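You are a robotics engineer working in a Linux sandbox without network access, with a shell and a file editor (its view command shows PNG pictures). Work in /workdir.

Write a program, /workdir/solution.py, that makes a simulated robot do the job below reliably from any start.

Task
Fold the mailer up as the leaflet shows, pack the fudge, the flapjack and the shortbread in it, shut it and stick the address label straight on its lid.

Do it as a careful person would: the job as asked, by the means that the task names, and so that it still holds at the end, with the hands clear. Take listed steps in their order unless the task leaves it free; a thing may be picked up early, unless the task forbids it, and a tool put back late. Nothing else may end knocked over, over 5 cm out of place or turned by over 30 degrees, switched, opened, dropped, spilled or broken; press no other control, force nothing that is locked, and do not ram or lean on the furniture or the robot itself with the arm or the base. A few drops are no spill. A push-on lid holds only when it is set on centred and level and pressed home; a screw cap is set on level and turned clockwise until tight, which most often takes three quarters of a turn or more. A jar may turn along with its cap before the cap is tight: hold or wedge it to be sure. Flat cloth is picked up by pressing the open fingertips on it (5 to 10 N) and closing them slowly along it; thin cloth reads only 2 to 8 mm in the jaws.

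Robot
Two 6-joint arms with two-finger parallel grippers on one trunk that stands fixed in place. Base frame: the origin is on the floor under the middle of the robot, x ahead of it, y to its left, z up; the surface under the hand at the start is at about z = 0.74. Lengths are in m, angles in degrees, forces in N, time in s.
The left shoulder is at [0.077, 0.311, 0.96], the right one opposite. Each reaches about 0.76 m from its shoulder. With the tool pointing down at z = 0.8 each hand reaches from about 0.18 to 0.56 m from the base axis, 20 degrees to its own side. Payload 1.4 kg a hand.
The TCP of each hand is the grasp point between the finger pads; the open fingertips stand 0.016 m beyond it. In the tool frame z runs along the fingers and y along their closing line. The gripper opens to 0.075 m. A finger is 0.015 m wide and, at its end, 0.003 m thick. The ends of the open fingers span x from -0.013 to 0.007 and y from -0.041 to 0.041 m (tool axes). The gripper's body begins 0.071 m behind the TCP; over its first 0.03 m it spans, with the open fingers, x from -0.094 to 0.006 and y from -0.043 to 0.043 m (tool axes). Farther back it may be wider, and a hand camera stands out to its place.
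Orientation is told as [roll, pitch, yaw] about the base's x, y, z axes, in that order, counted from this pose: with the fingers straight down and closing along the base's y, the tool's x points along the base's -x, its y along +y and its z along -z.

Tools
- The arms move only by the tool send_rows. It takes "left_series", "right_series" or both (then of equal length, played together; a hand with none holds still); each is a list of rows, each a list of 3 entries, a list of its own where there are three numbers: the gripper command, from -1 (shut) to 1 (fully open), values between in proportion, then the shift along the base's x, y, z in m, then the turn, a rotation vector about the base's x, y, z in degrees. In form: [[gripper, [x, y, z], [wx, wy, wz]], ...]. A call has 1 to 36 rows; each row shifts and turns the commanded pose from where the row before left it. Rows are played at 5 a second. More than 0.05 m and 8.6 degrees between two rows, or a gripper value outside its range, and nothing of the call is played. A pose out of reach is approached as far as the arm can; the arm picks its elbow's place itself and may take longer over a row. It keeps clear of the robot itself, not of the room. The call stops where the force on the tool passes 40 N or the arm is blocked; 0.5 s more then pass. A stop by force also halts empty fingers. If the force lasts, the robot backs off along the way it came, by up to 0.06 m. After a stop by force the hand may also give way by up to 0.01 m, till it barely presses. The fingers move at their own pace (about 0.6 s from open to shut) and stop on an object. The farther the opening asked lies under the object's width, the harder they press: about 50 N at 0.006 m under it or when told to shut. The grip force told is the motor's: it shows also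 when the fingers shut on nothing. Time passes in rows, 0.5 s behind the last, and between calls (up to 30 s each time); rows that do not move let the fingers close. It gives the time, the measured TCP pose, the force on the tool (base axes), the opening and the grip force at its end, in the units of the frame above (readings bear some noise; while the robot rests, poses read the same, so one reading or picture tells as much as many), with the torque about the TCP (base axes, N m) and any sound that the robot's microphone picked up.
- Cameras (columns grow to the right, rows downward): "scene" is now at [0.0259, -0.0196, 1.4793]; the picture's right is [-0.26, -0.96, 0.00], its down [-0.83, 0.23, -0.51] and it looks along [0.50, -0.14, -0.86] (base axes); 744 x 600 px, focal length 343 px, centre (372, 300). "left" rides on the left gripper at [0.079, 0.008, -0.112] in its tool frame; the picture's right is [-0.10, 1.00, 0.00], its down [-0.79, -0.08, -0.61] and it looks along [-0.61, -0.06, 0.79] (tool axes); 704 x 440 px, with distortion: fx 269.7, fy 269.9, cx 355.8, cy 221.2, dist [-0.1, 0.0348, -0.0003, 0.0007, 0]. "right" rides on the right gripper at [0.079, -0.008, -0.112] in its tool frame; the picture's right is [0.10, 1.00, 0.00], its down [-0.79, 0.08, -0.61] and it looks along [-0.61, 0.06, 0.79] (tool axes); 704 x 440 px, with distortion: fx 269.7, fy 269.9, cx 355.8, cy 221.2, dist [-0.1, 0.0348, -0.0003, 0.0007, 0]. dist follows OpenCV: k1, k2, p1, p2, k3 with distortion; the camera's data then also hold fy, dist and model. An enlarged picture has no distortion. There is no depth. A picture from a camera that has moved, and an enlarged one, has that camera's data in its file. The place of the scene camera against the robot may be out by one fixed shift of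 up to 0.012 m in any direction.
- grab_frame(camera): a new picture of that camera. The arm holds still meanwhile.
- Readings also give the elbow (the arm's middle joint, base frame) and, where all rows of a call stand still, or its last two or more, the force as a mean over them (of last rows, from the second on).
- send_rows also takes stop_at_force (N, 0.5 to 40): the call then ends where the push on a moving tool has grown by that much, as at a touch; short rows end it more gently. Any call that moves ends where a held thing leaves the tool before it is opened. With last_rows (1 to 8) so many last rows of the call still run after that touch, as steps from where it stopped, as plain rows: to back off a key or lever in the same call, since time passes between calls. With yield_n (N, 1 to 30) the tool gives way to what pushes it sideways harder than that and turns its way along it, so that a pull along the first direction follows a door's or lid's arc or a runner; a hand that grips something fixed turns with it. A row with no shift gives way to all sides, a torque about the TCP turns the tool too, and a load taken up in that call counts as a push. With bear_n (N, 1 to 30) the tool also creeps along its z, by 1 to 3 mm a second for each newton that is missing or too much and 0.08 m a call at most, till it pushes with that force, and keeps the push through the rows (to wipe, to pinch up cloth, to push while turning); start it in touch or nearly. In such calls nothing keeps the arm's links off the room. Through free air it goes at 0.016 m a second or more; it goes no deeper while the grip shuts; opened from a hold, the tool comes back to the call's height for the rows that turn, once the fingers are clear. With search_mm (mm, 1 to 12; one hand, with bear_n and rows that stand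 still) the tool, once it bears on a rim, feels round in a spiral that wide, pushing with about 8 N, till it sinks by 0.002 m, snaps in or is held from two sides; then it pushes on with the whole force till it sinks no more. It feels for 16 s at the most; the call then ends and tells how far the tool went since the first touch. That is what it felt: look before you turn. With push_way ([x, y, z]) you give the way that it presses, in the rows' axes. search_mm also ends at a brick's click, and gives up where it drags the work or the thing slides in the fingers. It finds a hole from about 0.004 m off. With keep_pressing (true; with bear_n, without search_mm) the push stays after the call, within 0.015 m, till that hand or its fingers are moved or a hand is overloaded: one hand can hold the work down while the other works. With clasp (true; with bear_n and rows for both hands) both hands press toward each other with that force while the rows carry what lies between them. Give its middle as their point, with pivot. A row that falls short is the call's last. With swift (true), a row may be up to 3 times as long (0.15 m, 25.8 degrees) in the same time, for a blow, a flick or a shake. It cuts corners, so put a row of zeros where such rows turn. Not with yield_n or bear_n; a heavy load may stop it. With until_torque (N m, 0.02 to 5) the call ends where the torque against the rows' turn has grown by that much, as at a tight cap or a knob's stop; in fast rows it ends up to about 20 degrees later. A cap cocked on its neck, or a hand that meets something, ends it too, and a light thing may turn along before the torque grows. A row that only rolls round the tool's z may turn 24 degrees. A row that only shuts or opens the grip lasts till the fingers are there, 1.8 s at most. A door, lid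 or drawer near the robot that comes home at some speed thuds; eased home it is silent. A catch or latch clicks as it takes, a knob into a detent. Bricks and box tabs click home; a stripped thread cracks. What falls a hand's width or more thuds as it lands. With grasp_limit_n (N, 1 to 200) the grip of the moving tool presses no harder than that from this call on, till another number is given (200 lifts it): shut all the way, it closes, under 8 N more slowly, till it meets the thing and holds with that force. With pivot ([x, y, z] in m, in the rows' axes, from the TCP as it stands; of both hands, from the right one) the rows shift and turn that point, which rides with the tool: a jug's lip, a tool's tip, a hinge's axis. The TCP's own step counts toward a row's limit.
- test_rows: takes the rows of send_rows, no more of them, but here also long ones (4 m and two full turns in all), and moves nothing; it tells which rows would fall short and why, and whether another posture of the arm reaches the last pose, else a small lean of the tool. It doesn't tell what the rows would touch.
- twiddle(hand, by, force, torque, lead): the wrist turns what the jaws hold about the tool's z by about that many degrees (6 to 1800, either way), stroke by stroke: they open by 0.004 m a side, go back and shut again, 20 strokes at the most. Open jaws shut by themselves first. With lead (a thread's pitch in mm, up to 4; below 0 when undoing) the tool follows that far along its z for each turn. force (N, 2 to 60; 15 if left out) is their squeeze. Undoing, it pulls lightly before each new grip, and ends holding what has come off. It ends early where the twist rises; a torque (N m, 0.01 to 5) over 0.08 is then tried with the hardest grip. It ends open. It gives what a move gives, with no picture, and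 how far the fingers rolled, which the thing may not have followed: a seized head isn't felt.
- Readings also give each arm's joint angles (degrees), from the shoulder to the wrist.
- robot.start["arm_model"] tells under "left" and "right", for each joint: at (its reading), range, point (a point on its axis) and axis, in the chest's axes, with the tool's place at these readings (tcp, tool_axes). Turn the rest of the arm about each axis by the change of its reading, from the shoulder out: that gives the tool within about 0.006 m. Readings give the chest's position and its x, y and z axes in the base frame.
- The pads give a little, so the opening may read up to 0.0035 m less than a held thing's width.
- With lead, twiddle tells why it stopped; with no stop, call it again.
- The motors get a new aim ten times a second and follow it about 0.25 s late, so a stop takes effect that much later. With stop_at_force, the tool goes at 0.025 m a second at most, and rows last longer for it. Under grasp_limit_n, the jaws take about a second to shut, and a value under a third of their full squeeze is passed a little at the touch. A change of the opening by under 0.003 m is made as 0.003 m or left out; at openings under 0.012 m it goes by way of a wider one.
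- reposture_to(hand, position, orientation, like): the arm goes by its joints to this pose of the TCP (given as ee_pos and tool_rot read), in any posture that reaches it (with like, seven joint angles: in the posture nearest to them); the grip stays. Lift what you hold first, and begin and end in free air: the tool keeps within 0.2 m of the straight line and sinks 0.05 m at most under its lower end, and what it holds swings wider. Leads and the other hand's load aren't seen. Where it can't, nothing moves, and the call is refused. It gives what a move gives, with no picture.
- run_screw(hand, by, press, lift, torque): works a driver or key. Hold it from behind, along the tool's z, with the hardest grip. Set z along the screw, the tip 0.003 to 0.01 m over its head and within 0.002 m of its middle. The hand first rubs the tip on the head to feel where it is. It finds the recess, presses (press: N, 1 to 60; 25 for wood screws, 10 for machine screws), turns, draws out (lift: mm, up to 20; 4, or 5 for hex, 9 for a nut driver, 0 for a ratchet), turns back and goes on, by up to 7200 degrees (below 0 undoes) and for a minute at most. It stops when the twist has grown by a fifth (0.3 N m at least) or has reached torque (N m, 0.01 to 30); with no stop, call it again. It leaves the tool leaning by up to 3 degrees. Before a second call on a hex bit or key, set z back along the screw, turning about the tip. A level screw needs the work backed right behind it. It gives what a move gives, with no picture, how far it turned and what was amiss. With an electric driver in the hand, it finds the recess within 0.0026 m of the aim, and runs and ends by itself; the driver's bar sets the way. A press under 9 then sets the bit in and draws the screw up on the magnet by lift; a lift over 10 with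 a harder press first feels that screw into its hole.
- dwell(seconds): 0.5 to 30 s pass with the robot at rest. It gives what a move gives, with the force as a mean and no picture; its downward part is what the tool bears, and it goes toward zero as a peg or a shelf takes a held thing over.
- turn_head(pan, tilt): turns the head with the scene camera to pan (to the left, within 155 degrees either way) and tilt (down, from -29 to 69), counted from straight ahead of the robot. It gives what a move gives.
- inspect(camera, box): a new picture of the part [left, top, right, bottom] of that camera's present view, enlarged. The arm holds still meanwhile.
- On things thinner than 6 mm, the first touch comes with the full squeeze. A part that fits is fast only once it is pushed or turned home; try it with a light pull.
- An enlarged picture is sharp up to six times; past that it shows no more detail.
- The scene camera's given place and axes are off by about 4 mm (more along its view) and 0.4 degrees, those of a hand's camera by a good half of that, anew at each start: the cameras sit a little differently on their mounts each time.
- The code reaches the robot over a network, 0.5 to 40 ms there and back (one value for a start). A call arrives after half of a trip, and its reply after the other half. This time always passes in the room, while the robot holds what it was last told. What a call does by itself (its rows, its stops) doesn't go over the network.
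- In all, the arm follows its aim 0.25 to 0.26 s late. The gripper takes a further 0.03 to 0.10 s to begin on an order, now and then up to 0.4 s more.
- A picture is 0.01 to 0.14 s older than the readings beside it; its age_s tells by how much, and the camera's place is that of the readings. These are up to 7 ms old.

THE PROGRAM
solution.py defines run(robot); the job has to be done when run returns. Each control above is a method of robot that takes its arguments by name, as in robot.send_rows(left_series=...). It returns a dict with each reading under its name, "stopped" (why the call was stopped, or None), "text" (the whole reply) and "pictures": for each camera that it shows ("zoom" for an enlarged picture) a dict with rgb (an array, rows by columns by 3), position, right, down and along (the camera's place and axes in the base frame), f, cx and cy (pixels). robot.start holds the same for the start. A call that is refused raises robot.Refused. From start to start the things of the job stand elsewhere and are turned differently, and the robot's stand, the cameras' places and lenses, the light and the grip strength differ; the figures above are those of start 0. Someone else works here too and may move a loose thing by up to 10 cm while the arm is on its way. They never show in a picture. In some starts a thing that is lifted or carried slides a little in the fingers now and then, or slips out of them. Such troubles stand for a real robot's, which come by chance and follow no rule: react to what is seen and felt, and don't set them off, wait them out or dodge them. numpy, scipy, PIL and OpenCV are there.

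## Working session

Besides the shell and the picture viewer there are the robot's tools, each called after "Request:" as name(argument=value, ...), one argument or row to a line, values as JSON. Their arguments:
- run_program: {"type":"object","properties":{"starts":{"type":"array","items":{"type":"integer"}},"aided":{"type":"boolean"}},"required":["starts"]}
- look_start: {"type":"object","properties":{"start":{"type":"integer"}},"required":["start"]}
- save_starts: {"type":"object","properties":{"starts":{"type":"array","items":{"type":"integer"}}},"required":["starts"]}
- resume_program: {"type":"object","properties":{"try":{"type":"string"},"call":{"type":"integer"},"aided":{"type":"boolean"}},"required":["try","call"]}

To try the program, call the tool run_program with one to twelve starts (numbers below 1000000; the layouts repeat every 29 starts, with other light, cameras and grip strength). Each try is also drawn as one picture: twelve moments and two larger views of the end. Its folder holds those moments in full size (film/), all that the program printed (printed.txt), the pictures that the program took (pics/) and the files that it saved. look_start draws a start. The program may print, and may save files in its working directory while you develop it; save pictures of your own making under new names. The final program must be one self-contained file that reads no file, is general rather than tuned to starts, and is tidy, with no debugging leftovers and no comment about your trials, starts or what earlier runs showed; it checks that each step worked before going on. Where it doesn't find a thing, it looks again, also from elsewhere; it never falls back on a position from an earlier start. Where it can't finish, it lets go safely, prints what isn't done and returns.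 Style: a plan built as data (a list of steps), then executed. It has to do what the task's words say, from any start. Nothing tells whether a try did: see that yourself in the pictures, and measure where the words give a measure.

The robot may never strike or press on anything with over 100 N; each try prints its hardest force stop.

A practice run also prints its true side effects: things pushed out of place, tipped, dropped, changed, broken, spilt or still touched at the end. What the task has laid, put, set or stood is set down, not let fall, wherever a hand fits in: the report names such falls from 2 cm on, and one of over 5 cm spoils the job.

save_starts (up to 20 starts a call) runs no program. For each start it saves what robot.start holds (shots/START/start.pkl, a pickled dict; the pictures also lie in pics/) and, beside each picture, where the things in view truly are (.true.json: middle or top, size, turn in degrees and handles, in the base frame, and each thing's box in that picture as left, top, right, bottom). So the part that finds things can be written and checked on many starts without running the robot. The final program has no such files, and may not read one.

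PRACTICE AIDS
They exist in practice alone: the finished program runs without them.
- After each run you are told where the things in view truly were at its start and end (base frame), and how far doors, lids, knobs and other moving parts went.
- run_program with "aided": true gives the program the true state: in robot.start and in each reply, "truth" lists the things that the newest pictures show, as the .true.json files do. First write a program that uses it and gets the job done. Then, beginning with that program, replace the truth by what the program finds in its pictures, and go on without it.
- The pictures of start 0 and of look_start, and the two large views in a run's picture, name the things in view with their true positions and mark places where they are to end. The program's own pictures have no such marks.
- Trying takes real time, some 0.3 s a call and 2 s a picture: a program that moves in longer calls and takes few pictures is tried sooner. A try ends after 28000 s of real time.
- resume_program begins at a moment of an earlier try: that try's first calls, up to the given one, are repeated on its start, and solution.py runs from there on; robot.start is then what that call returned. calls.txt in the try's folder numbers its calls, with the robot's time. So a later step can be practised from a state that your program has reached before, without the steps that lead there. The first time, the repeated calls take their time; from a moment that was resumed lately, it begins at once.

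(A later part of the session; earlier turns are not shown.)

```bash
cd /workdir && wc -l src/*.py && cat src/a_arm.py src/c_rig.py
```

```text
  202 src/a_arm.py
  307 src/b_vis.py
  284 src/c_rig.py
  629 src/d_job.py
  102 src/dev.py
 1524 total
"""Folds a roll-end mailer, packs three sweets in it, shuts it and labels it.

Lengths are in mm, angles in degrees, forces in N. The mailer's own frame has its origin under the
middle of its base, X to the right, Y toward the lid and Z up.
"""
import copy
import re
from collections import namedtuple
from contextlib import suppress

import cv2
import numpy as np
from scipy.spatial.transform import Rotation

X, Y, Z = np.eye(3)
SIDE = {'left': -1, 'right': 1}
OTHER = {'left': 'right', 'right': 'left'}


class Trouble(Exception):
    """A step did not work."""


def V(*values):
    return np.array(values, float)


def sin(degrees):
    return np.sin(np.radians(degrees))


def cos(degrees):
    return np.cos(np.radians(degrees))


def atan(y, x):
    return np.degrees(np.arctan2(y, x))


def norm(v):
    return float(np.linalg.norm(v))


def unit(v):
    return np.asarray(v, float) / norm(v)


def cross(a, b):
    return V(a[1] * b[2] - a[2] * b[1], a[2] * b[0] - a[0] * b[2], a[0] * b[1] - a[1] * b[0])


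def spin(axis, degrees):
    k = np.array([[0, -axis[2], axis[1]], [axis[2], 0, -axis[0]], [-axis[1], axis[0], 0]])
    return np.eye(3) + sin(degrees) * k + (1 - cos(degrees)) * k @ k


def Rw(vector):
    return Rotation.from_rotvec(vector, degrees=True).as_matrix()


def wof(R):
    return Rotation.from_matrix(R).as_rotvec(degrees=True)


def axes(z, x):
    """Tool axes with the fingers along z and the hand's camera toward x."""
    z = unit(z)
    x = unit(x - z * (x @ z))
    return np.c_[x, cross(z, x), z]


# ---------------------------------------------------------------- the arms
UPPER_ARM, FOREARM, WRIST, HAND, HAND_OFFSET = 264, 252.2, 73.9, 166.1, 44.7
JOINT_RANGE = np.array([[-148, 173], [-88, 118], [2, 175], [-87, 87], [3, 177], [-117, 117]])
SERVO = V(80, 80, 80, 20, 10, 10) * 1e3 * np.pi / 180      # N mm for each degree of lag
GEARS = V(40, 40, 40, 2.5, 2.5, 2.5) * 1e3                 # N mm for each degree that the motors do not read
TRUNK = V(164, 869)                                        # the hands keep ahead of this x or above this z
TIP = V(-2, 0, 16)
OPEN = 75


def arm_shape(hand, p, R):
    """Joint angles, spare reach, and a point and an axis for each joint, with the TCP at p."""
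    s, z = SIDE[hand], R[:, 2]
    root, knuckle = V(60, -300 * s, 960), p - z * HAND - R[:, 0] * HAND_OFFSET
    pan = atan(knuckle[1] - root[1], knuckle[0] - root[0])
    ahead, left = V(cos(pan), sin(pan), 0), V(-sin(pan), cos(pan), 0)
    u = unit(z - left * (z @ left))
    shoulder, wrist = root + 20 * ahead, knuckle - u * WRIST
    r, height = (wrist - shoulder) @ ahead, wrist[2] - shoulder[2]
    spare = UPPER_ARM + FOREARM - np.hypot(r, height)
    span = min(np.hypot(r, height), UPPER_ARM + FOREARM - 1e-3)
    rise = atan(height, r) + np.degrees(np.arccos(np.clip((UPPER_ARM ** 2 + span ** 2 - FOREARM ** 2) / (2 * UPPER_ARM * span), -1, 1)))
    elbow = shoulder + UPPER_ARM * (ahead * cos(rise) + Z * sin(rise))
    dip = atan(elbow[2] - wrist[2], (wrist - elbow) @ ahead)
    k = cross(u, left)
    joints = V(s * pan, 90 - rise, 13.8 + rise + dip, atan(-u[2], u @ ahead) - dip - 13.76,
               90 - s * np.degrees(np.arcsin(np.clip(z @ left, -1, 1))), s * atan(R[:, 0] @ cross(k, z), -R[:, 0] @ k))
    return joints, spare, np.array([root, shoulder, elbow, wrist, knuckle, knuckle]), np.array([Z, left, left, left, k, z])


def jacobian(hand, p, R, point):
    """Shift of the point and turn of the tool for a degree of each joint."""
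    _, _, points, directions = arm_shape(hand, p, R)
    return np.r_[np.cross(directions, point - points).T * np.pi / 180, directions.T]


def bent(hand, p, R, change):
    """The pose after each joint has turned by so many degrees."""
    _, _, points, directions = arm_shape(hand, p, R)
    for point, direction, angle in reversed(list(zip(points, directions, change))):
        turn = spin(direction, angle)
        p, R = point + turn @ (p - point), turn @ R
    return p, R


class Aim(namedtuple('Aim', 'point R width at force', defaults=(0, TIP, np.zeros(3)))):
    """The tool's point `at` is to lie at `point`, with axes R and that opening, and to push with `force`."""

    def tcp(self):
        return self.point - self.R @ self.at

    def about(self, at):
        return self._replace(point=self.tcp() + self.R @ at, at=at)

    def moved(self, by, **changes):
        return self._replace(point=self.point + by, **changes)

    def toward(self, other, u):
        start = self.about(other.at)
        return Aim(start.point + u * (other.point - start.point), Rw(u * wof(other.R @ self.R.T)) @ self.R,
                   self.width + u * (other.width - self.width), other.at, self.force + u * (other.force - self.force))


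class Arm:
    """Keeps apart where a hand truly is, what its motors read and what they are told."""

    def __init__(self, hand, reading):
        self.hand = hand
        self.offsets, self.mount, self.trim = np.zeros(6), np.zeros(6), np.zeros(6)
        self.aim = Aim(np.zeros(3), np.eye(3), reading[hand + '_gripper_width'] * 1e3)
        self.take(reading)
        self.restart()

    def take(self, reading):
        turn = Rotation.from_euler('xyz', reading[self.hand + '_tool_rot'], degrees=True).as_matrix()
        self.read = np.array(reading[self.hand + '_ee_pos']) * 1e3, turn @ np.diag([-1., 1, -1])
        self.width = reading[self.hand + '_gripper_width'] * 1e3
        self.force = np.array(reading[self.hand + '_force'])

    def restart(self):
        self.told, self.trim = self.read, np.zeros(6)
        self.aim = self.aim._replace(force=np.zeros(3))
        self.aim = self.now()

    def torques(self, aim):
        return jacobian(self.hand, aim.tcp(), aim.R, aim.point)[:3].T @ aim.force * 180 / np.pi

    def now(self, at=None):
        """Where the hand truly is."""
        at = self.aim.at if at is None else at
        load = self.torques(self.aim) / GEARS if self.aim.force.any() else 0
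        p, R = bent(self.hand, *self.read, self.offsets - load)
        return self.aim._replace(point=p + R @ at, R=R, at=at)

    def order(self, aim):
        """The pose to tell the motors, so that the hand truly meets the aim and pushes as it says; the wrist may give up a few degrees."""
        s = SIDE[self.hand]
        p, R = bent(self.hand, aim.tcp(), aim.R, self.trim - self.offsets + self.torques(aim) * (1 / SERVO + 1 / GEARS))
        for _ in range(3):
            joints = arm_shape(self.hand, p, R)[0]
            over = np.clip(np.clip(joints, *JOINT_RANGE.T) - joints, -4, 4) * V(0, 0, 0, 1, -s, s)
            if over.any():
                eased = bent(self.hand, p, R, over)[1]
                p, R = p + (R - eased) @ aim.at, eased
        return p, R

    def ease(self, aim):
        """How far the aim lies inside the arm's reach, its joints' ranges and the room that the trunk leaves it; roughly in degrees."""
        p, R = self.order(aim)
        joints, spare, _, _ = arm_shape(self.hand, p, R)
        half = max(43, aim.width / 2 + 32)
        hull = p + np.array([(x, y, z) for x, y, z in ((-94, half, -71), (6, half, -71), (-94, 43, -101), (101, 16, -116)) for y in (y, -y)]) @ R.T
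        return min(spare / 2, (joints - JOINT_RANGE[:, 0]).min(), (JOINT_RANGE[:, 1] - joints).min(), (hull[:, ::2] - TRUNK).max(1).min() / 1.5)

    def between(self, a, b, u):
        """The aim part of the way from a to b. Wide turns go as the joints would, which keeps the wrist in its range."""
        aim, s = a.toward(b, u), SIDE[self.hand]
        if u < 1 and norm(wof(b.R @ a.R.T)) > 35:
            change = arm_shape(self.hand, b.tcp(), b.R)[0] - arm_shape(self.hand, a.tcp(), a.R)[0]
            return aim._replace(R=bent(self.hand, a.tcp(), a.R, u * change * V(s, 1, 1, 1, -s, s))[1])
        return aim

    def miss(self):
        now = self.now()
        return np.r_[self.aim.point - now.point, wof(self.aim.R @ now.R.T)]

    def retrim(self):
        J = jacobian(self.hand, self.aim.tcp(), self.aim.R, self.aim.point) * V(1, 1, 1, 3, 3, 3)[:, None]
        self.trim = np.clip(self.trim + .8 * np.linalg.solve(J.T @ J + .2 * np.eye(6), J.T @ (self.miss() * V(1, 1, 1, 3, 3, 3))), -4, 4)


class Frame:
    """The frame of a panel of the mailer: as the mailer's own while all lies flat, and folded along with the panel."""

    def __init__(self, box, panel='base'):
        self.R, middle = (each[NAMES.index(panel)] for each in place_panels(box))
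        self.origin = middle - self.R[:, 2] * CARD / 2

    def out(self, aim):
        return aim._replace(point=self.origin + self.R @ aim.point, R=self.R @ aim.R, force=self.R @ aim.force)

    def into(self, aim):
        return aim._replace(point=(aim.point - self.origin) @ self.R, R=self.R.T @ aim.R, force=aim.force @ self.R)


def frame_at(x, y, yaw=-90):
    return Frame(dict(FLAT, x=x, y=y, yaw=yaw))


ROOM = frame_at(0, 0)
Block = namedtuple('Block', 'middle way size')      # a thing that stands on the table; its size along its way, across it and up
# Hand poses for calibration: distance ahead, distance aside, height, lean aside, lean ahead, roll.
LOOKOUTS = ((410, 110, 145, 40, 10, 235), (340, 155, 125, 35, -20, 215), (420, 130, 130, -10, -10, 190),
            (385, 185, 130, 40, 10, 100), (310, 150, 145, 10, -25, 65))


class Rig:
    """Moves the hands and keeps track of the mailer."""

    def __init__(self, robot):
        self.robot = robot
        self.arm = {hand: Arm(hand, robot.start) for hand in SIDE}
        self.box, self.overview, self.scene_shift = None, None, np.zeros(6)
        self.grips, self.blocks, self.clicks = {}, [], 0

    @property
    def frame(self):
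        return Frame(dict(self.box, z=0, roll=0, pitch=0))

    def on(self, panel, aim, **changes):
        """An aim at the flat blank, carried along with that panel."""
        return self.frame.into(Frame(dict(self.box, **changes), panel).out(aim))

    def aim(self, hand):
        return self.frame.into(self.arm[hand].aim)

    def now(self, hand, at=None):
        return self.frame.into(self.arm[hand].now(at))

    def ease(self, hand, aims, frame=None):
        frame = frame or self.frame
        return min(self.arm[hand].ease(frame.out(aim)) for aim in aims)

    def outline(self):
        """Points on the mailer's edges, in its own frame."""
        Rs, ts = place_panels(dict(self.box, x=0, y=0, yaw=0))
        return (np.einsum('nij,nj->ni', Rs[EDGE_PANEL], EDGE_POINT) + ts[EDGE_PANEL] - TABLE * Z)[::2]

    def room(self, points, x, y, yaw=-90):
        """How near these points of the mailer's frame come to the other things, with the mailer at that place."""
        points, least = points @ spin(Z, yaw).T + V(x, y, 0), np.inf
        for middle, way, size in self.blocks:
            beside = abs((points - middle) @ np.c_[way, cross(Z, way)]) - size[:2] / 2
            least = min(least, np.maximum(beside.max(1), points[:, 2] - size[2]).min())
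        return least

    def lane(self, x, wish, points=()):
        """The y near the wished one that leaves room for the mailer and for those points of its frame."""
        points = np.array([*self.outline(), *points])
        return float(min(range(-144, 164, 4), key=lambda y: 12 * max(0, 16 - self.room(points, x, y)) + abs(y - wish)))

    def waypoint(self, start, end):
        """A place (x, y, yaw) between two others by which the mailer best passes the other things."""
        points = self.outline()

        def cost(via):
            places = [a + u * (b - a) for a, b in ((start, via), (via, end)) for u in (.33, .67, 1)]
            return sum(max(0, 8 - self.room(points, *place)) ** 2 for place in places) + norm(via - (start + end) / 2)

        vias = [start + (end - start) * V(.5, .5, turned) + V(ahead, aside, 0)
                for ahead in (0, -25, 25) for aside in (0, -20, 20, -45, 45) for turned in (.5, .15, .85)]
        return min((via for via in vias if via[0] >= min(start[0], end[0], 320)), key=cost)

    def take(self, reply):
        for arm in self.arm.values():
            arm.take(reply)
        self.clicks += str(reply.get('heard')).count('click')
        return reply

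    def move(self, paths, frame=None, step=35, turn=7, rest=0, **options):
        """Leads each hand through its aims, both in time with each other; step and turn are the most for one row."""
        frame = frame or self.frame
        aims = {hand: [self.arm[hand].aim] for hand in paths}
        for k in range(max(map(len, paths.values()))):
            legs = {hand: (aims[hand][-1], frame.out(path[min(k, len(path) - 1)])) for hand, path in paths.items()}
            count = int(np.ceil(max(max(norm(b.point - a.about(b.at).point) / step, norm(wof(b.R @ a.R.T)) / turn, .1) for a, b in legs.values())))
            for hand, (a, b) in legs.items():
                aims[hand] += [self.arm[hand].between(a, b, (j + 1) / count) for j in range(count)]
        queue = [dict(zip(aims, now)) for now in zip(*aims.values())][1:]
        queue += queue[-1:] * rest
        while queue:
            rows, done = self.rows(queue)
            reply = self.take(self.robot.send_rows(**{hand + '_series': [row[hand] for row in rows] for hand in queue[0]}, **options))
            stop = reply['stopped'] or ('out of reach' in reply['text'] and 'out of reach')
            if stop:
                row = re.search(r'row (\d+)', reply['text'])
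                done = done[:int(row.group(1)) if row else 1]
            for hand, arm in self.arm.items():
                arm.aim = queue[done[-1]].get(hand, arm.aim)
                arm.told = arm.read if stop else arm.order(arm.aim) if hand in queue[0] else arm.told
            queue = queue[done[-1] + 1:]
            if stop and 'left the tool' not in stop:
                for arm in self.arm.values():
                    arm.restart()
                raise Trouble('the arm was stopped: ' + stop)

    def rows(self, queue):
        """The rows of one call that lead through the first aims of the queue, and the aim that each row leads to."""
        told, rows, done = {hand: self.arm[hand].told for hand in queue[0]}, [], []
        for k, aims in enumerate(queue):
            goal = {hand: self.arm[hand].order(aim) for hand, aim in aims.items()}
            steps = {hand: (goal[hand][0] - told[hand][0], wof(goal[hand][1] @ told[hand][1].T)) for hand in aims}
            parts = int(max(max(norm(shift) / 49, norm(swing) / 8.5) for shift, swing in steps.values())) + 1
            if len(rows) + parts > 36:
                break
            rows += [{hand: [float(np.clip(aims[hand].width / OPEN * 2 - 1, -1, 1)), (shift / parts / 1e3).tolist(), (swing / parts).tolist()]
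                      for hand, (shift, swing) in steps.items()}] * parts
            done += [k] * parts
            told = goal
        return rows, done

    def settle(self, *hands, within=1.5):
        """Takes out what the hands hang short of their aims."""
        for _ in range(3):
            off = [hand for hand in hands if norm(self.arm[hand].miss() * V(1, 1, 1, 2, 2, 2)) > within]
            if not off:
                return
            for hand in off:
                self.arm[hand].retrim()
            self.move({hand: [ROOM.into(self.arm[hand].aim)] for hand in off}, ROOM, rest=1)

    def insist(self, hand, way, within=3, most=8):
        """Pushes harder, or less hard, along that way till the hand is level with its aim."""
        extra = 0
        for _ in range(4):
            short = (self.aim(hand).point - self.now(hand).point) @ way
            more = np.clip(extra + short * (.25 + .25 * way[2] ** 2), -most, most) - extra
            if abs(short) < within or abs(more) < .3:
                break
            extra += more
            self.move({hand: [self.aim(hand)._replace(force=self.aim(hand).force + more * way)]}, rest=1)
        return abs(short) < within

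    def attach(self, hand, panel):
        """Notes where the jaws have shut on an upright panel, and that the panel now lies between them."""
        held = Frame(self.box, panel)
        normal, now = held.R[:, 2] * V(1, 1, 0), self.arm[hand].now()
        self.shift(normal * (held.into(now).point[2] - CARD / 2) / (normal @ normal) @ self.frame.R)
        self.grips[hand] = panel, Frame(self.box, panel).into(now._replace(R=self.arm[hand].aim.R))

    def carry(self, hand, **changes):
        return self.on(*self.grips[hand], **changes)

    def shift(self, by):
        self.box['x'], self.box['y'] = (self.frame.origin + self.frame.R @ by)[:2]

    def park(self, *hands):
        hands = hands or SIDE
        for hand in hands:
            self.arm[hand].trim = np.zeros(6)
        self.move({hand: [Aim(V(SIDE[hand] * 360, 290, 210), axes(-Z, V(SIDE[hand], -1, 0)))] for hand in hands}, ROOM)

    def stand_aside(self, *hands):
        self.move({hand: [Aim(V(SIDE[hand] * 500, 210, 230), axes(-Z, V(SIDE[hand], -1, 0)))] for hand in hands}, ROOM)

    def withdraw(self):
        """Lets go, and takes the hands out of the work along their fingers."""
        self.grips.clear()
        for hand, arm in self.arm.items():
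            arm.restart()
            free = ROOM.into(arm.aim)._replace(width=max(arm.aim.width, min(arm.width + 16, OPEN)))
            out = free.moved(-70 * free.R[:, 2])
            for path in ([free] * 4, [out], [out.moved((210 - out.point[2]) * Z)]) * int(free.point[2] < 190):
                try:
                    self.move({hand: path}, ROOM, step=20)
                except Trouble:
                    with suppress(Trouble):
                        self.move({hand: [ROOM.into(arm.aim).moved(V(0, 20 * np.sign(450 - arm.aim.point[0]), 20))]}, ROOM)
        for hand in SIDE:
            with suppress(Trouble):
                self.park(hand)

    # ------------------------------------------------------------ looking
    def scene(self):
        self.overview = self.robot.grab_frame(camera='scene')['pictures']['scene']
        view = View(self.overview)
        view.move(self.scene_shift)
        return view

    def zoom(self, centre, radius):
        """An enlarged scene picture round that place of the base frame."""
        wide = View(self.overview)
        u, v = wide.project(centre)
        half = min(wide.f[0] * radius / ((centre - wide.eye) @ wide.R[2]), 290)
        u, v = np.clip(u, half * 1.24, wide.rgb.shape[1] - half * 1.24), np.clip(v, half, wide.rgb.shape[0] - half)
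        view = View(self.robot.inspect(camera='scene', box=[int(u - half * 1.24), int(v - half), int(u + half * 1.24), int(v + half)])['pictures']['zoom'])
        view.move(self.scene_shift)
        return view

    def hand_view(self, hand, corrected=True):
        view, arm = View(self.robot.grab_frame(camera=hand)['pictures'][hand]), self.arm[hand]
        if corrected:
            (p, R), now = arm.read, arm.now(np.zeros(3))
            view.eye = now.point + now.R @ ((view.eye - p) @ R + arm.mount[:3])
            view.R = view.R @ R @ Rw(arm.mount[3:]).T @ now.R.T
        return view

    def find_blank(self, **slack):
        box = search_blank(self.scene())
        view = self.zoom(Frame(box).out(Aim(V(0, 80, 0), np.eye(3))).point, 290)
        box, shift, share, _ = fit(view, box, dict(x=20, y=20, yaw=4, **slack), (12, 8, 5, 3, 1.5, 1.2))
        if share < .45:
            raise Trouble('the flat mailer is not to be seen')
        self.box, self.scene_shift = box, self.scene_shift + shift

    def look(self, guesses=({},), **slack):
        """Brings the mailer's place and the named angles up to date from the scene camera, by the guess that fits best."""
        view = self.zoom(self.frame.origin + self.frame.R @ V(0, 40, 70), 250)
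        fits = [fit(view, dict(self.box, **guess), {'x': 10, 'y': 10, 'yaw': 3, **slack}, (12, 8, 5, 3, 1.5, 1.2)) for guess in guesses]
        self.box, _, share, doubt = max(fits, key=lambda each: each[2])
        return share

    def look_down(self, hand, **slack):
        """As look, but with the hand's camera, if that sees enough."""
        box, _, share, _ = fit(self.hand_view(hand), self.box, {'x': 6, 'y': 6, 'yaw': 2, **slack}, (16, 10, 6, 3, 1.5, 1.2))
        if share > .33:
            self.box = box

    def search(self, what, hand, finder, centre, radius):
        """Looks for a thing with the scene camera, and then from above with that hand's."""
        found = finder(self.scene(), centre, radius)
        found = found and finder(self.zoom(found.middle, 130), found.middle, 110)
        for ahead, aside in ((0, 0), (-90, 60), (40, -110)):
            if not found:
                self.move({hand: [Aim(V(-centre[1] + SIDE[hand] * aside, 400 + ahead, 200), spin(X, 10) @ axes(-Z, -Y), OPEN)]}, ROOM, rest=1)
                found = finder(self.hand_view(hand), centre, radius)
        if not found:
            raise Trouble(f'the {what} is not to be seen')
        return found

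    def wait(self, seconds):
        self.take(self.robot.dwell(seconds=seconds))

    def calibrate(self):
        """Learns each joint's reading error, and where the cameras sit, from hand pictures of the flat mailer."""
        weights, lines, values = V(1, 1, 1, 5, 5, 5), [], []
        centre = V(self.box['x'], self.box['y'], TABLE)
        for ahead, aside, height, lean, pitch, roll in LOOKOUTS:
            self.move({hand: [Aim(V(s * aside - .7 * self.box['y'], ahead, height),
                                  spin(Y, s * lean) @ spin(X, -pitch) @ axes(-Z, V(s * sin(roll), cos(roll), 0)), at=np.zeros(3))]
                       for hand, s in SIDE.items()}, ROOM, rest=1)
            for k, hand in enumerate(SIDE):
                view, (p, R) = self.hand_view(hand, False), self.arm[hand].read
                _, shift, share, doubt = fit(view, self.box, dict(ex=10, ey=10, ez=8, wx=4, wy=4, wz=4), (24, 16, 10, 10, 6, 6, 3, 3, 1.5, 1.2))
                if share > .42 and max(doubt.values()) < 2.5:
                    line = np.zeros((6, 27))
                    line[:, 12 * k:12 * k + 12] = np.c_[jacobian(hand, p, R, view.eye), np.kron(np.eye(2), R)]
                    line[:, 24:] = -np.c_[np.r_[X, 0, 0, 0], np.r_[Y, 0, 0, 0], np.r_[cross(Z, view.eye - centre) * np.pi / 180, Z]]
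                    lines.append(line * weights[:, None])
                    values.append(shift * weights)
        A, b = np.array(lines), np.array(values)
        spread = np.r_[np.tile([.6, .6, .6, 3, 3, 3, 2.5, 2.5, 2.5, .25, .25, .25], 2), 10, 10, .4]
        if min(A[:, 0, 0].astype(bool).sum(), A[:, 0, 12].astype(bool).sum()) < 4:
            raise Trouble('the hand cameras did not see the mailer')
        x = np.linalg.solve(np.einsum('nij,nik->jk', A, A) + np.diag(spread ** -2.), np.einsum('nij,ni->j', A, b))
        if np.sqrt(np.mean((A @ x - b) ** 2)) > 1.6:
            raise Trouble('the hand pictures do not agree')
        for k, arm in enumerate(self.arm.values()):
            arm.offsets, arm.mount = x[12 * k:12 * k + 6], x[12 * k + 6:12 * k + 12]
            arm.aim = arm.now()
        eye = View(self.overview).eye + self.scene_shift[:3]
        self.scene_shift += np.r_[V(*x[24:26], 0) + cross(Z, eye - centre) * np.radians(x[26]), 0, 0, x[26]]
        self.box.update(x=self.box['x'] + x[24], y=self.box['y'] + x[25], yaw=self.box['yaw'] + x[26])
```

```bash
cd /workdir && sed -n 1,420p src/d_job.py
```

```text
# ---------------------------------------------------------------- the job
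WORK_X = 368
WALL = 68.7
LID, FLAP = 131, 249.4
LID_TOP = 70
SOLE = V(.7, 0, 18.5)       # on the level of the fingers' lowest corner, under the middle of a sweet that is held at 30 degrees


def finger(hand, width):
    """The tip of the finger that faces the lid, when the hand stands over the front wall with its camera outward."""
    return V(-2, -SIDE[hand] * (width / 2 + 1.5), 16)


class Job(Rig):
    def survey(self):
        """Finds the mailer, learns the arms' errors on it, and notes what stands round it."""
        self.park()
        self.take(self.robot.turn_head(pan=0, tilt=60))
        self.find_blank(ez=10, wx=.4, wy=.4)
        self.calibrate()
        self.stand_aside(*SIDE)
        sweets, label = [self.locate_sweet(name) for name in TINTS], self.locate_label()
        self.blocks = [Block(sweet.middle, sweet.way, size) for sweet in sweets for size in (V(120, 88, BOARD), SWEET + BOARD * Z)]
        self.blocks.append(Block(label.middle + 38 * label.way, label.way, FEEDER))
        self.park()

    def locate_sweet(self, name):
        return self.search(name, 'left', lambda view, centre, radius: find_sweet(view, name, centre, radius, TABLE + BOARD), V(440, 270), 360)

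    def locate_label(self):
        return self.search('label', 'right', lambda view, centre, radius: find_label(view, centre, radius, TABLE + FEEDER[2]), V(410, -400), 280)

    # ------------------------------------------------------------ the front and back walls
    def front_pinch(self, hand, x, lean, tilt, width, press=17, jaws=None):
        """One fingertip in the front crease, with the jaws that wide."""
        s = SIDE[hand]
        R = spin(X, -tilt) @ spin(Y, s * lean) @ axes(-Z, s * X)
        return Aim(V(s * x, FRONT + 1.5, CARD), R, width if jaws is None else jaws, finger(hand, width) + 7 * X, -press * Z)

    def best_pinch(self, goal):
        """The hand, the place along the front wall and the lean that best reach both the mailer and the goal; and how well they do."""
        def ease(style):
            here = [self.front_pinch(*style, -2, OPEN).moved(-6 * Y), self.front_pinch(*style, -2, OPEN, 0).moved(70 * Z), self.front_pinch(*style, 50, 64)]
            return min(self.ease(style[0], here), self.ease(style[0], [self.front_pinch(*style, 0, 30, 0)], goal))

        styles = [(hand, x, lean) for lean in (25, 35, 45) for x in (40, -40, 70, -70) for hand in SIDE]
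        style = max(styles, key=lambda style: min(ease(style), 8))
        return style, ease(style)

    def drag(self, y):
        """Drags the flat mailer toward the working place under two fingertips."""
        hand = 'left' if self.box['y'] > 0 else 'right'
        on = Aim(V(SIDE[hand] * 30, -20, CARD), spin(Y, SIDE[hand] * 25) @ axes(-Z, SIDE[hand] * X), OPEN, TIP + 7 * X)
        by = np.clip(V(WORK_X + 35 - self.box['x'], y - self.box['y'], 0), -50, 50) @ self.frame.R
        pull = 5 * unit(by) - 14 * Z
        self.move({hand: [on.moved(70 * Z), on.moved(15 * Z)]})
        self.move({hand: [on, on._replace(force=-7 * Z), on._replace(force=-14 * Z), on._replace(force=pull), on.moved(by, force=pull)]}, step=10, rest=1)
        self.move({hand: [on.moved(by, force=-7 * Z), on.moved(by), on.moved(by + 80 * Z)]})
        self.park(hand)

    def hover_over_front(self):
        """Brings a hand over the front wall of the flat mailer. Gives how it is to pinch it, and the y of the working place."""
        swept = [(243 * s, y, z) for s in (1, -1) for y, z in ((-120, 0), (-90, 0), (70, 0), (95, 50))] + [(-258, -10, 16)]
        for _ in range(6):
            self.find_blank()
            y, expected = self.lane(WORK_X, -70, swept), self.frame
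            style, ease = self.best_pinch(frame_at(WORK_X, y))
            if ease < 2:
                self.drag(y)
                continue
            self.move({style[0]: [self.front_pinch(*style, -2, OPEN, 0).moved(up * Z) for up in (100, 55)]}, rest=1)
            self.find_blank()
            if norm(self.frame.origin - expected.origin) < 10 and self.frame.R[0] @ expected.R[0] > cos(4):
                return style, y
            self.park(style[0])
        raise Trouble('no hand has got over the front wall')

    def tip_front(self, style):
        """Pinches the front wall from its crease to its edge and tips it up by one stroke. Tells whether the edge stayed in the jaws."""
        hand = style[0]

        def pinch(*how, **more):
            return self.front_pinch(*style, *how, **more)

        self.look_down(hand, front=8)
        self.move({hand: [pinch(-2, OPEN, 0).moved(14 * Z)]})
        self.settle(hand)
        self.move({hand: [pinch(-2, OPEN, press) for press in (0, 6, 12, 17)]}, step=7, rest=1)
        self.move({hand: [pinch(-2, WALL * cos(self.box['front']) + 1, jaws=44)]}, rest=5, grasp_limit_n=14)
        span = self.arm[hand].width
        self.move({hand: [pinch(50, span, jaws=44)]}, turn=4.5, rest=1)
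        held = span < 58 or self.arm[hand].width > span - 8
        self.move({hand: [pinch(35, span, 12, 44), pinch(35, OPEN, 12), pinch(35, OPEN, 8), pinch(10, OPEN, 3), pinch(-2, OPEN, 0).moved(35 * Z)]}, rest=1)
        return held

    def raise_front(self):
        """Tips the front wall up till it can be taken by its faces, and draws the mailer by it to the working place."""
        style, y = self.hover_over_front()
        rests = [20., 33., 44.]
        for _ in range(6):
            if rests and self.tip_front(style):
                self.box['front'] = rests.pop(0)
        if rests:
            raise Trouble('the front wall does not come up')
        hand, x, lean = style
        self.look_down(hand, front=8)
        self.grip_front(hand, x, 10, lean)
        self.slide(hand, x=WORK_X, y=y, yaw=-90)
        self.free_front()

    def grip_front(self, hand, x=70, z=10, lean=32):
        """Sets one fingertip in the front crease and closes the other on the wall, which stands it upright."""
        s = SIDE[hand]
        R = spin(X, -3) @ spin(Y, s * lean) @ axes(-Z, s * X)

        def pinch(width, gap=0):
            return Aim(V(s * x, FRONT + 3 + gap, z), R, width, finger(hand, max(width, CARD)))

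        wide = min(WALL * cos(self.box['front']) + 24, OPEN)
        self.move({hand: [pinch(wide, 5).moved((130 - z) * Z), pinch(wide, 5).moved((80 - z) * Z)]})
        self.move({hand: [pinch(wide, 5)] + [pinch(width) for width in np.arange(wide - 12, 4, -7)] + [pinch(0)]}, step=25, rest=2, grasp_limit_n=200)
        if not 1 < self.arm[hand].width < 5:
            raise Trouble('the front wall is not in the jaws')
        self.box['front'] = 93.
        self.attach(hand, 'front')
        self.box['front'] = 90.
        self.move({hand: [self.carry(hand)]})

    def hold_front(self, hand, *how):
        """Has that hand hold the front wall, unless it does so already."""
        if hand not in self.grips:
            self.free_front()
            self.look(front=5, back=10, lid=6)
            self.grip_front(hand, *how)

    def free_front(self):
        for hand in list(self.grips):
            self.let_go(hand)
        self.box['front'] = 84. if self.box['outerL'] else 45.
        self.park()

    def let_go(self, hand, back=100):
        """Opens the jaws and draws them off along the fingers."""
        free = self.aim(hand)._replace(width=30, force=np.zeros(3))
        self.move({hand: [free]}, rest=1)
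        self.move({hand: [free.moved(-back * free.R[:, 2])]})
        self.grips.pop(hand, None)

    def slide(self, hand, **place):
        """Draws the mailer over the table by the wall in that hand."""
        start, end = (V(box['x'], box['y'], box['yaw']) for box in (self.box, dict(self.box, **place)))
        path = [self.carry(hand, x=x, y=y, yaw=yaw).moved(8 * Z) for x, y, yaw in (start, self.waypoint(start, end), end)]
        self.move({hand: path + [self.carry(hand, **place)]}, step=25, turn=4, rest=1)
        self.box.update(place)
        self.shift((self.now(hand).point - self.aim(hand).point) * V(1, 1, 0))

    def nearer_hand(self):
        return 'left' if self.box['y'] > 8 else 'right'

    def fold_back(self):
        """Pins the back wall to the table, and swings the base over it by the front wall."""
        hand = self.nearer_hand()
        other, s = OTHER[hand], SIDE[hand]
        self.hold_front(hand, 70, 10, 25)
        self.slide(hand, x=308, yaw=-90)

        def swing(up, wall, across, along):
            force = across * V(0, sin(up), cos(up)) + along * V(0, cos(up), -sin(up))
            return self.carry(hand, pitch=-up, front=wall - up).moved(2 * BACK * V(0, 1 - cos(up), sin(up)), force=force)

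        pin = Aim(V(-s * 70, BACK + 56, CARD), spin(X, -12) @ spin(Y, -s * 25) @ axes(-Z, -s * X))
        self.move({other: [pin.moved(90 * Z), pin.moved(15 * Z)]})
        self.move({other: [pin, pin._replace(force=-14 * Z)]}, step=8, rest=1)
        self.move({hand: [swing(up, 90 + up / 8, 2 + up / 30, 1) for up in (15, 30, 45, 60, 75, 93)]}, step=20, rest=1)
        self.insist(hand, Y)
        across = self.aim(hand).force[1]
        self.move({hand: [swing(93, 101, across, 12)]}, rest=1)
        self.move({other: [pin, pin.moved(V(-s * 20, 10, 30)), pin.moved(V(-s * 120, 10, 130))]})
        self.move({hand: [swing(up, 102, across, along) for up, along in ((102, 10), (115, 7), (128, 5), (140, 5))]}, step=20, rest=1)
        self.wait(10)
        back = (125, 2.5, 3), (105, 1.5, 3), (85, 0, 2), (60, 0, 0), (40, 0, 0), (20, 0, 0), (0, 0, 0)
        self.move({hand: [swing(up, 90 + up / 12, across, along) for up, across, along in back]}, step=20, rest=1)
        self.box['back'] = 65.
        self.slide(hand, x=WORK_X + 7)
        self.park(other)
        self.look([dict(back=back) for back in (65., 45., 20.)], back=6, lid=3, front=3, bearL=5, bearR=5)
        if self.box['back'] < 45:
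            raise Trouble('the back wall has not stayed up')

    def set_back(self):
        """Bends the back wall nearly flat onto the base by its ear, so that it stays upright afterwards."""
        other = next(iter(self.grips), self.nearer_hand())
        hand = OTHER[other]
        s, ear = SIDE[hand], 'bear' + 'LR'[SIDE[hand] > 0]
        grip = Aim(V(s * 130, BACK + 44, CARD / 2), axes(V(-s * cos(55), -sin(55), 0), Y))

        def bend(wall, kink=0, force=0):
            return self.on(ear, grip, back=wall, **{ear: -kink}).about(TIP - 20 * Z)._replace(force=-force * Z)

        self.hold_front(other)
        self.slide(other, x=WORK_X + 7, y=self.lane(WORK_X + 7, self.box['y'], [(s * 268, y, 42) for y in (-20, 10, 40)]), yaw=-90)
        astride = bend(self.box['back'] + 7)._replace(width=40)
        self.move({hand: [astride.moved(V(s * 90, 0, 70)), astride.moved(-45 * astride.R[:, 2])]})
        self.settle(hand)
        self.move({hand: [astride, astride._replace(width=0)]}, step=15, rest=1, grasp_limit_n=200)
        if not 1 < self.arm[hand].width < 5:
            raise Trouble('the back ear is not in the jaws')
        self.let_go(other)
        self.park(other)
        arc = (80, 0, 4), (100, 0, 6), (120, 0, 8), (138, 14, 12), (147, 34, 16), (155, 54, 19)
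        self.move({hand: [bend(*each) for each in arc]}, turn=5, rest=1)
        self.insist(hand, -Z, 2, 6)
        self.wait(10)
        self.move({hand: [bend(wall, kink, force / 2) for wall, kink, force in arc[-2:1:-1]] + [bend(105), bend(90)]}, turn=5, rest=1)
        self.let_go(hand, 60)
        self.move({hand: [self.aim(hand).moved(V(s * 90, -20, 40))]})
        self.park()
        self.box.update(front=42., **{ear: -20.})
        self.look([dict(back=back) for back in (90., 75.)], back=6, lid=3, front=8, bearL=8, bearR=8)
        if self.box['back'] < 78:
            raise Trouble('the back wall does not stand upright')

    # ------------------------------------------------------------ the side walls
    def fold_ears(self, hand):
        """Brings that side of the mailer where the hand has room, and turns its two ears in."""
        s, side, other = SIDE[hand], 'LR'[SIDE[hand] > 0], OTHER[hand]
        self.hold_front(other, *((50, 40, 40) if self.box['outerL'] else (70, 10, 32)))
        reach = [(s * x, y, z) for x, z in ((256, 16), (322, 60)) for y in (-40, 0, 30)]
        self.slide(other, x=380, y=self.lane(380, 0 if s > 0 else self.box['y'], reach), yaw=-90)
        self.look(back=5, lid=3, **{'bear' + side: 10})
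        self.fold_ear(hand, 'back')
        if s < 0:
            self.draw_back_up(hand)
        self.fold_ear(hand, 'front')
        self.park(hand)
        self.look(back=5, lid=3, **{'bear' + side: 10, 'fear' + side: 10})

    def fold_ear(self, hand, wall):
        """Pushes an ear well past square with the shut fingers."""
        s = SIDE[hand]
        name = wall[0] + 'ear' + 'LR'[s > 0]

        def push(angle, off=5, force=0):
            face = self.on(name, Aim(V(s * 140, (BACK + 32) * (1 if wall == 'back' else -1), -off), np.eye(3), force=force * Z), **{name: angle})
            if wall == 'front':
                return face._replace(R=spin(Y, s * 38) @ axes(-Z, s * X))
            return face._replace(R=spin(Z, -s * .4 * angle) @ spin(Y, s * 42) @ axes(-Z, -Y))

        first = int(min(self.box[name], 0))
        start = push(first, 22)
        self.move({hand: [start.moved(V(s * 70, 0, 90)), start.moved(V(s * 30, 0, 30)), start]})
        self.move({hand: [push(angle, force=.5 + angle / 100) for angle in np.linspace(first, 144 if wall == 'back' else 134, 13)]}, rest=1)
        self.wait(4)
        self.move({hand: [push(angle, off) for angle, off in ((130, 5), (110, 8), (90, 14), (80, 24))]})
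        self.move({hand: [self.aim(hand).moved(V(s * 50, -30 * (wall == 'back'), 70))]})
        self.box[name] = 80.

    def draw_back_up(self, hand):
        """Draws the back wall upright by its folded ear."""
        grip = Aim(V(SIDE[hand] * 97, BACK + 31, 33), axes(V(0, -cos(46), -sin(46)), Z))
        astride = self.on('back', grip, back=78).moved(SIDE[hand] * 4 * X, width=42)
        self.move({hand: [astride.moved(-70 * astride.R[:, 2]), astride]})
        self.move({hand: [self.on('back', grip, back=78)]}, rest=2, grasp_limit_n=200)
        self.move({hand: [self.on('back', grip, back=angle) for angle in (84, 96)]}, turn=4, rest=2)
        self.move({hand: [self.on('back', grip, back=88)]})
        self.let_go(hand, 70)

    def roll_side(self, hand):
        """Lifts a side wall, rolls it over the ears and presses its tabs into the slots."""
        s, other = SIDE[hand], OTHER[hand]

        def tip(x, z, lean, width=0, push=(0, 0)):
            R = spin(X, 15) @ spin(Y, s * lean) @ axes(-Z, -Y)
            return Aim(V(s * x, -20, z), R, width, V(-2, np.sign(R[0, 1]) * -s * (width / 2 + 1.5), 16), V(-s * push[0], 0, push[1]))

        def astride(z, width, inward, down, lean=0):
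            aim = tip(101, z, lean, width, (inward, -down))
            return aim._replace(at=aim.at * V(1, -1, 1) + np.sign(aim.at[1]) * 1.5 * Y)

        def braced(force):
            return [self.carry(other)._replace(force=s * force * X)]

        self.hold_front(other, *((50, 40, 40) if self.box['outerL'] else (70, 10, 32)))
        self.move({other: [self.carry(other, roll=-s * 10).moved((98 * sin(10) + 2) * Z)], hand: [tip(262, 110, 28)]})
        self.move({hand: [tip(259, 24, 28), tip(240, 17, 34), tip(225, 16, 42)]}, step=20)
        self.move({hand: [tip(217, 52, 48)], other: [self.carry(other)]}, step=15)
        self.move({hand: [tip(185, 80, 48, 20, (1, 1)), tip(140, 98, 40, 50, (2.5, .5)), tip(92, 108, 25, 70, (4, 0)),
                          tip(68, 100, 18, 70, (5, -3)), tip(52, 84, 14, 66, (5, -6)), tip(50, 68, 12, 62, (4, -7))], other: braced(2)}, step=12, rest=1)
        self.move({hand: [astride(54, 46, 8, 8, 8), astride(42, 40, 8, 10, 3)], other: braced(4)}, step=6, rest=1)
        self.move({hand: [astride(28, 32, 8, 10, 2), astride(24, 20, 8, 7, 2)]}, step=6, rest=1)
        shut, clicks = astride(27, 9, 0, 0)._replace(width=0), self.clicks
        self.move({hand: [shut], other: braced(0)}, rest=4, grasp_limit_n=200)
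        self.move({hand: [shut]}, rest=3, grasp_limit_n=12)
        for force in (8, 15, 21):
            if self.clicks < clicks + 2:
                self.move({hand: [shut._replace(force=-force * Z)]}, rest=2)
        self.move({hand: [shut._replace(width=22, force=-5 * Z)]}, rest=2, grasp_limit_n=200)
        self.let_go(hand, 70)
        ridge = Aim(V(s * 93, -12, 71), axes(-Z, s * X), 40)
        self.move({hand: [ridge.moved(V(s * 10, -10, 28)), ridge.moved(12 * Z)]})
        self.move({hand: [ridge._replace(force=-force * Z) for force in (0, 7, 14, 20)]}, step=8, rest=3)
        self.move({hand: [ridge, ridge.moved(V(s * 10, -10, 40))]})
        self.box.update({name + 'LR'[s > 0]: 90. for name in ('fear', 'bear', 'outer', 'top', 'inner')}, back=89.)
        self.park(hand)
        if self.clicks < clicks + 2:
            raise Trouble('the tabs have not clicked into their slots')

    # ------------------------------------------------------------ packing
    def bring_to_sweets(self):
        self.hold_front('left', 50, 40, 40)
        nearest = min(block.middle[1] for block in self.blocks[:-1])
        self.slide('left', x=380, y=self.lane(380, np.clip(nearest - 280, -60, 40)), yaw=-90)
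        self.free_front()
        self.box['front'] = 89.
        self.look(back=2, lid=8, flap=5)

    def astride_sweet(self, sweet):
        """An aim astride a sweet that leans along it, as it must to fit in the mailer later; None if it is out of reach."""
        way = sweet.way * np.sign(sweet.way[1])
        for lean in (0, 4, -4, 8, -8):
            for end in (1, -1):
                R = spin(way, -lean) @ axes(-Z * cos(30) - end * way * sin(30), end * way)
                aim = self.frame.into(Aim(sweet.middle, R, 72, SOLE))
                if self.ease('left', [aim.moved(-20 * Z), aim.moved(70 * Z)]) > 1.5:
                    return aim

    def draw_near(self, sweet):
        """Hooks a sweet that lies too far off and draws it toward the robot."""
        out = unit(cross(sweet.way, Z) * np.sign(sweet.way[1]))
        hook = self.frame.into(Aim(sweet.middle + 38 * out, axes(out * sin(42) - Z * cos(42), -out), 0, TIP + 7 * X))
        by = -80 * out @ self.frame.R
        self.move({'left': [hook.moved(by + 90 * Z), hook.moved(30 * Z)]})
        self.settle('left')
        self.move({'left': [hook, hook.moved(by), hook.moved(by * .85 + 25 * Z), hook.moved(by + 110 * Z)]}, step=12)
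        self.stand_aside('left')

    def pick(self, name):
        """Takes a sweet by its long sides. Gives how high above its foot the fingers hold it."""
        hand = 'left'
        self.stand_aside(hand)
        sweet = self.locate_sweet(name)
        for _ in range(4):
            grip = self.astride_sweet(sweet)
            if not grip:
                self.draw_near(sweet)
                sweet = self.locate_sweet(name)
                continue
            self.move({hand: [grip.moved(120 * Z), grip.moved(60 * Z)]}, rest=1)
            expected, sweet = sweet, find_sweet(self.hand_view(hand), name, sweet.middle, 170, TABLE + BOARD)
            if not sweet:
                raise Trouble(f'the {name} is not under the hand')
            grip = self.astride_sweet(sweet)
            if grip and norm(sweet.middle - expected.middle) < 12 and abs(sweet.way @ expected.way) > cos(10):
                break
        else:
            raise Trouble(f'the hand has not got over the {name}')
        self.move({hand: [grip.moved(22 * Z)]})
        self.settle(hand)
        self.move({hand: [grip, grip.moved(-22 * Z)]}, step=10, rest=1)
        floor = self.now(hand).point[2]
        if floor > BOARD + 9:
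            raise Trouble(f'the fingers have not got past the {name}')
        grip = grip.moved((floor + 5 - grip.point[2]) * Z)
        self.move({hand: [grip.moved(4 * Z), grip]})
        self.move({hand: [grip._replace(width=0)]}, rest=3, grasp_limit_n=12)
        height = self.now(hand).point[2] - floor
        self.move({hand: [grip.moved(15 * Z, width=0)]})
        self.check_held(name)
        self.move({hand: [grip.moved(100 * Z, width=0)]})
        return height

    def check_held(self, name):
        if abs(self.arm['left'].width - SWEET[1]) > 7:
            raise Trouble(f'the {name} is not in the jaws')

    def pack(self, name, x):
        """Lays a sweet in the mailer, that far from its middle. The last one goes between the others, which the fingers cannot pass."""
        hand, height = 'left', self.pick(name)
        inside = Aim(V(x, 3, CARD + height if x else CARD + SWEET[2] + 3), axes(V(0, sin(30), -cos(30)), -Y), 0, SOLE)
        over = inside.moved((108 - inside.point[2]) * Z)
        self.move({hand: [over.moved(V(-190 - x, -30, 8)), over.moved(-10 * Y), over.moved(-22 * Z)]})
        self.check_held(name)
        self.move({hand: [inside.moved(25 * Z)]}, step=20)
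        self.settle(hand)
        self.move({hand: [inside.moved(-2 * Z)]}, step=10, rest=1)
        self.check_held(name)
        self.move({hand: [inside._replace(width=55)]}, rest=2)
        self.move({hand: [inside.moved(25 * Z, width=55)]}, step=12)
        self.leave_box()

    def spread(self):
        """Parts the first two sweets with the opening jaws."""
        hand = 'left'
        inside = Aim(V(0, 13, CARD + 3), axes(V(0, sin(38), -cos(38)), -Y), 0, TIP + 7 * X)
        self.move({hand: [inside.moved(V(-150, -40, 110)), inside.moved(V(0, -20, 100)), inside.moved(28 * Z)]}, rest=1)
        self.settle(hand)
        self.move({hand: [inside]}, step=10, rest=1, grasp_limit_n=200)
        self.move({hand: [inside._replace(width=width) for width in (12, 22, 32, 40, 46)]}, rest=1)
        self.move({hand: [inside.moved(25 * Z, width=42)]}, step=12)
        self.leave_box()

    def leave_box(self):
        now = self.aim('left')
        above = now.moved(V(0, -15, 105 - now.point[2]))
        self.move({'left': [above, above.moved(V(-170, -20, 20))]})

    # ------------------------------------------------------------ shutting
    def bring_to_hands(self):
        self.hold_front('right', 50, 40, 40)
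        self.slide('right', x=450, y=self.lane(450, -25), yaw=-90)
        self.free_front()
        self.box['front'] = 89.

    def fold_flap(self, hand='right'):
        """Takes the tuck flap by its faces and tips it past square, bearing down on the lid so that the mailer stays put."""
        self.look(lid=8, flap=5)
        s, upright = SIDE[hand], 90 - self.box['back']

        def hold(angle, lid=0, width=0, force=0):
```

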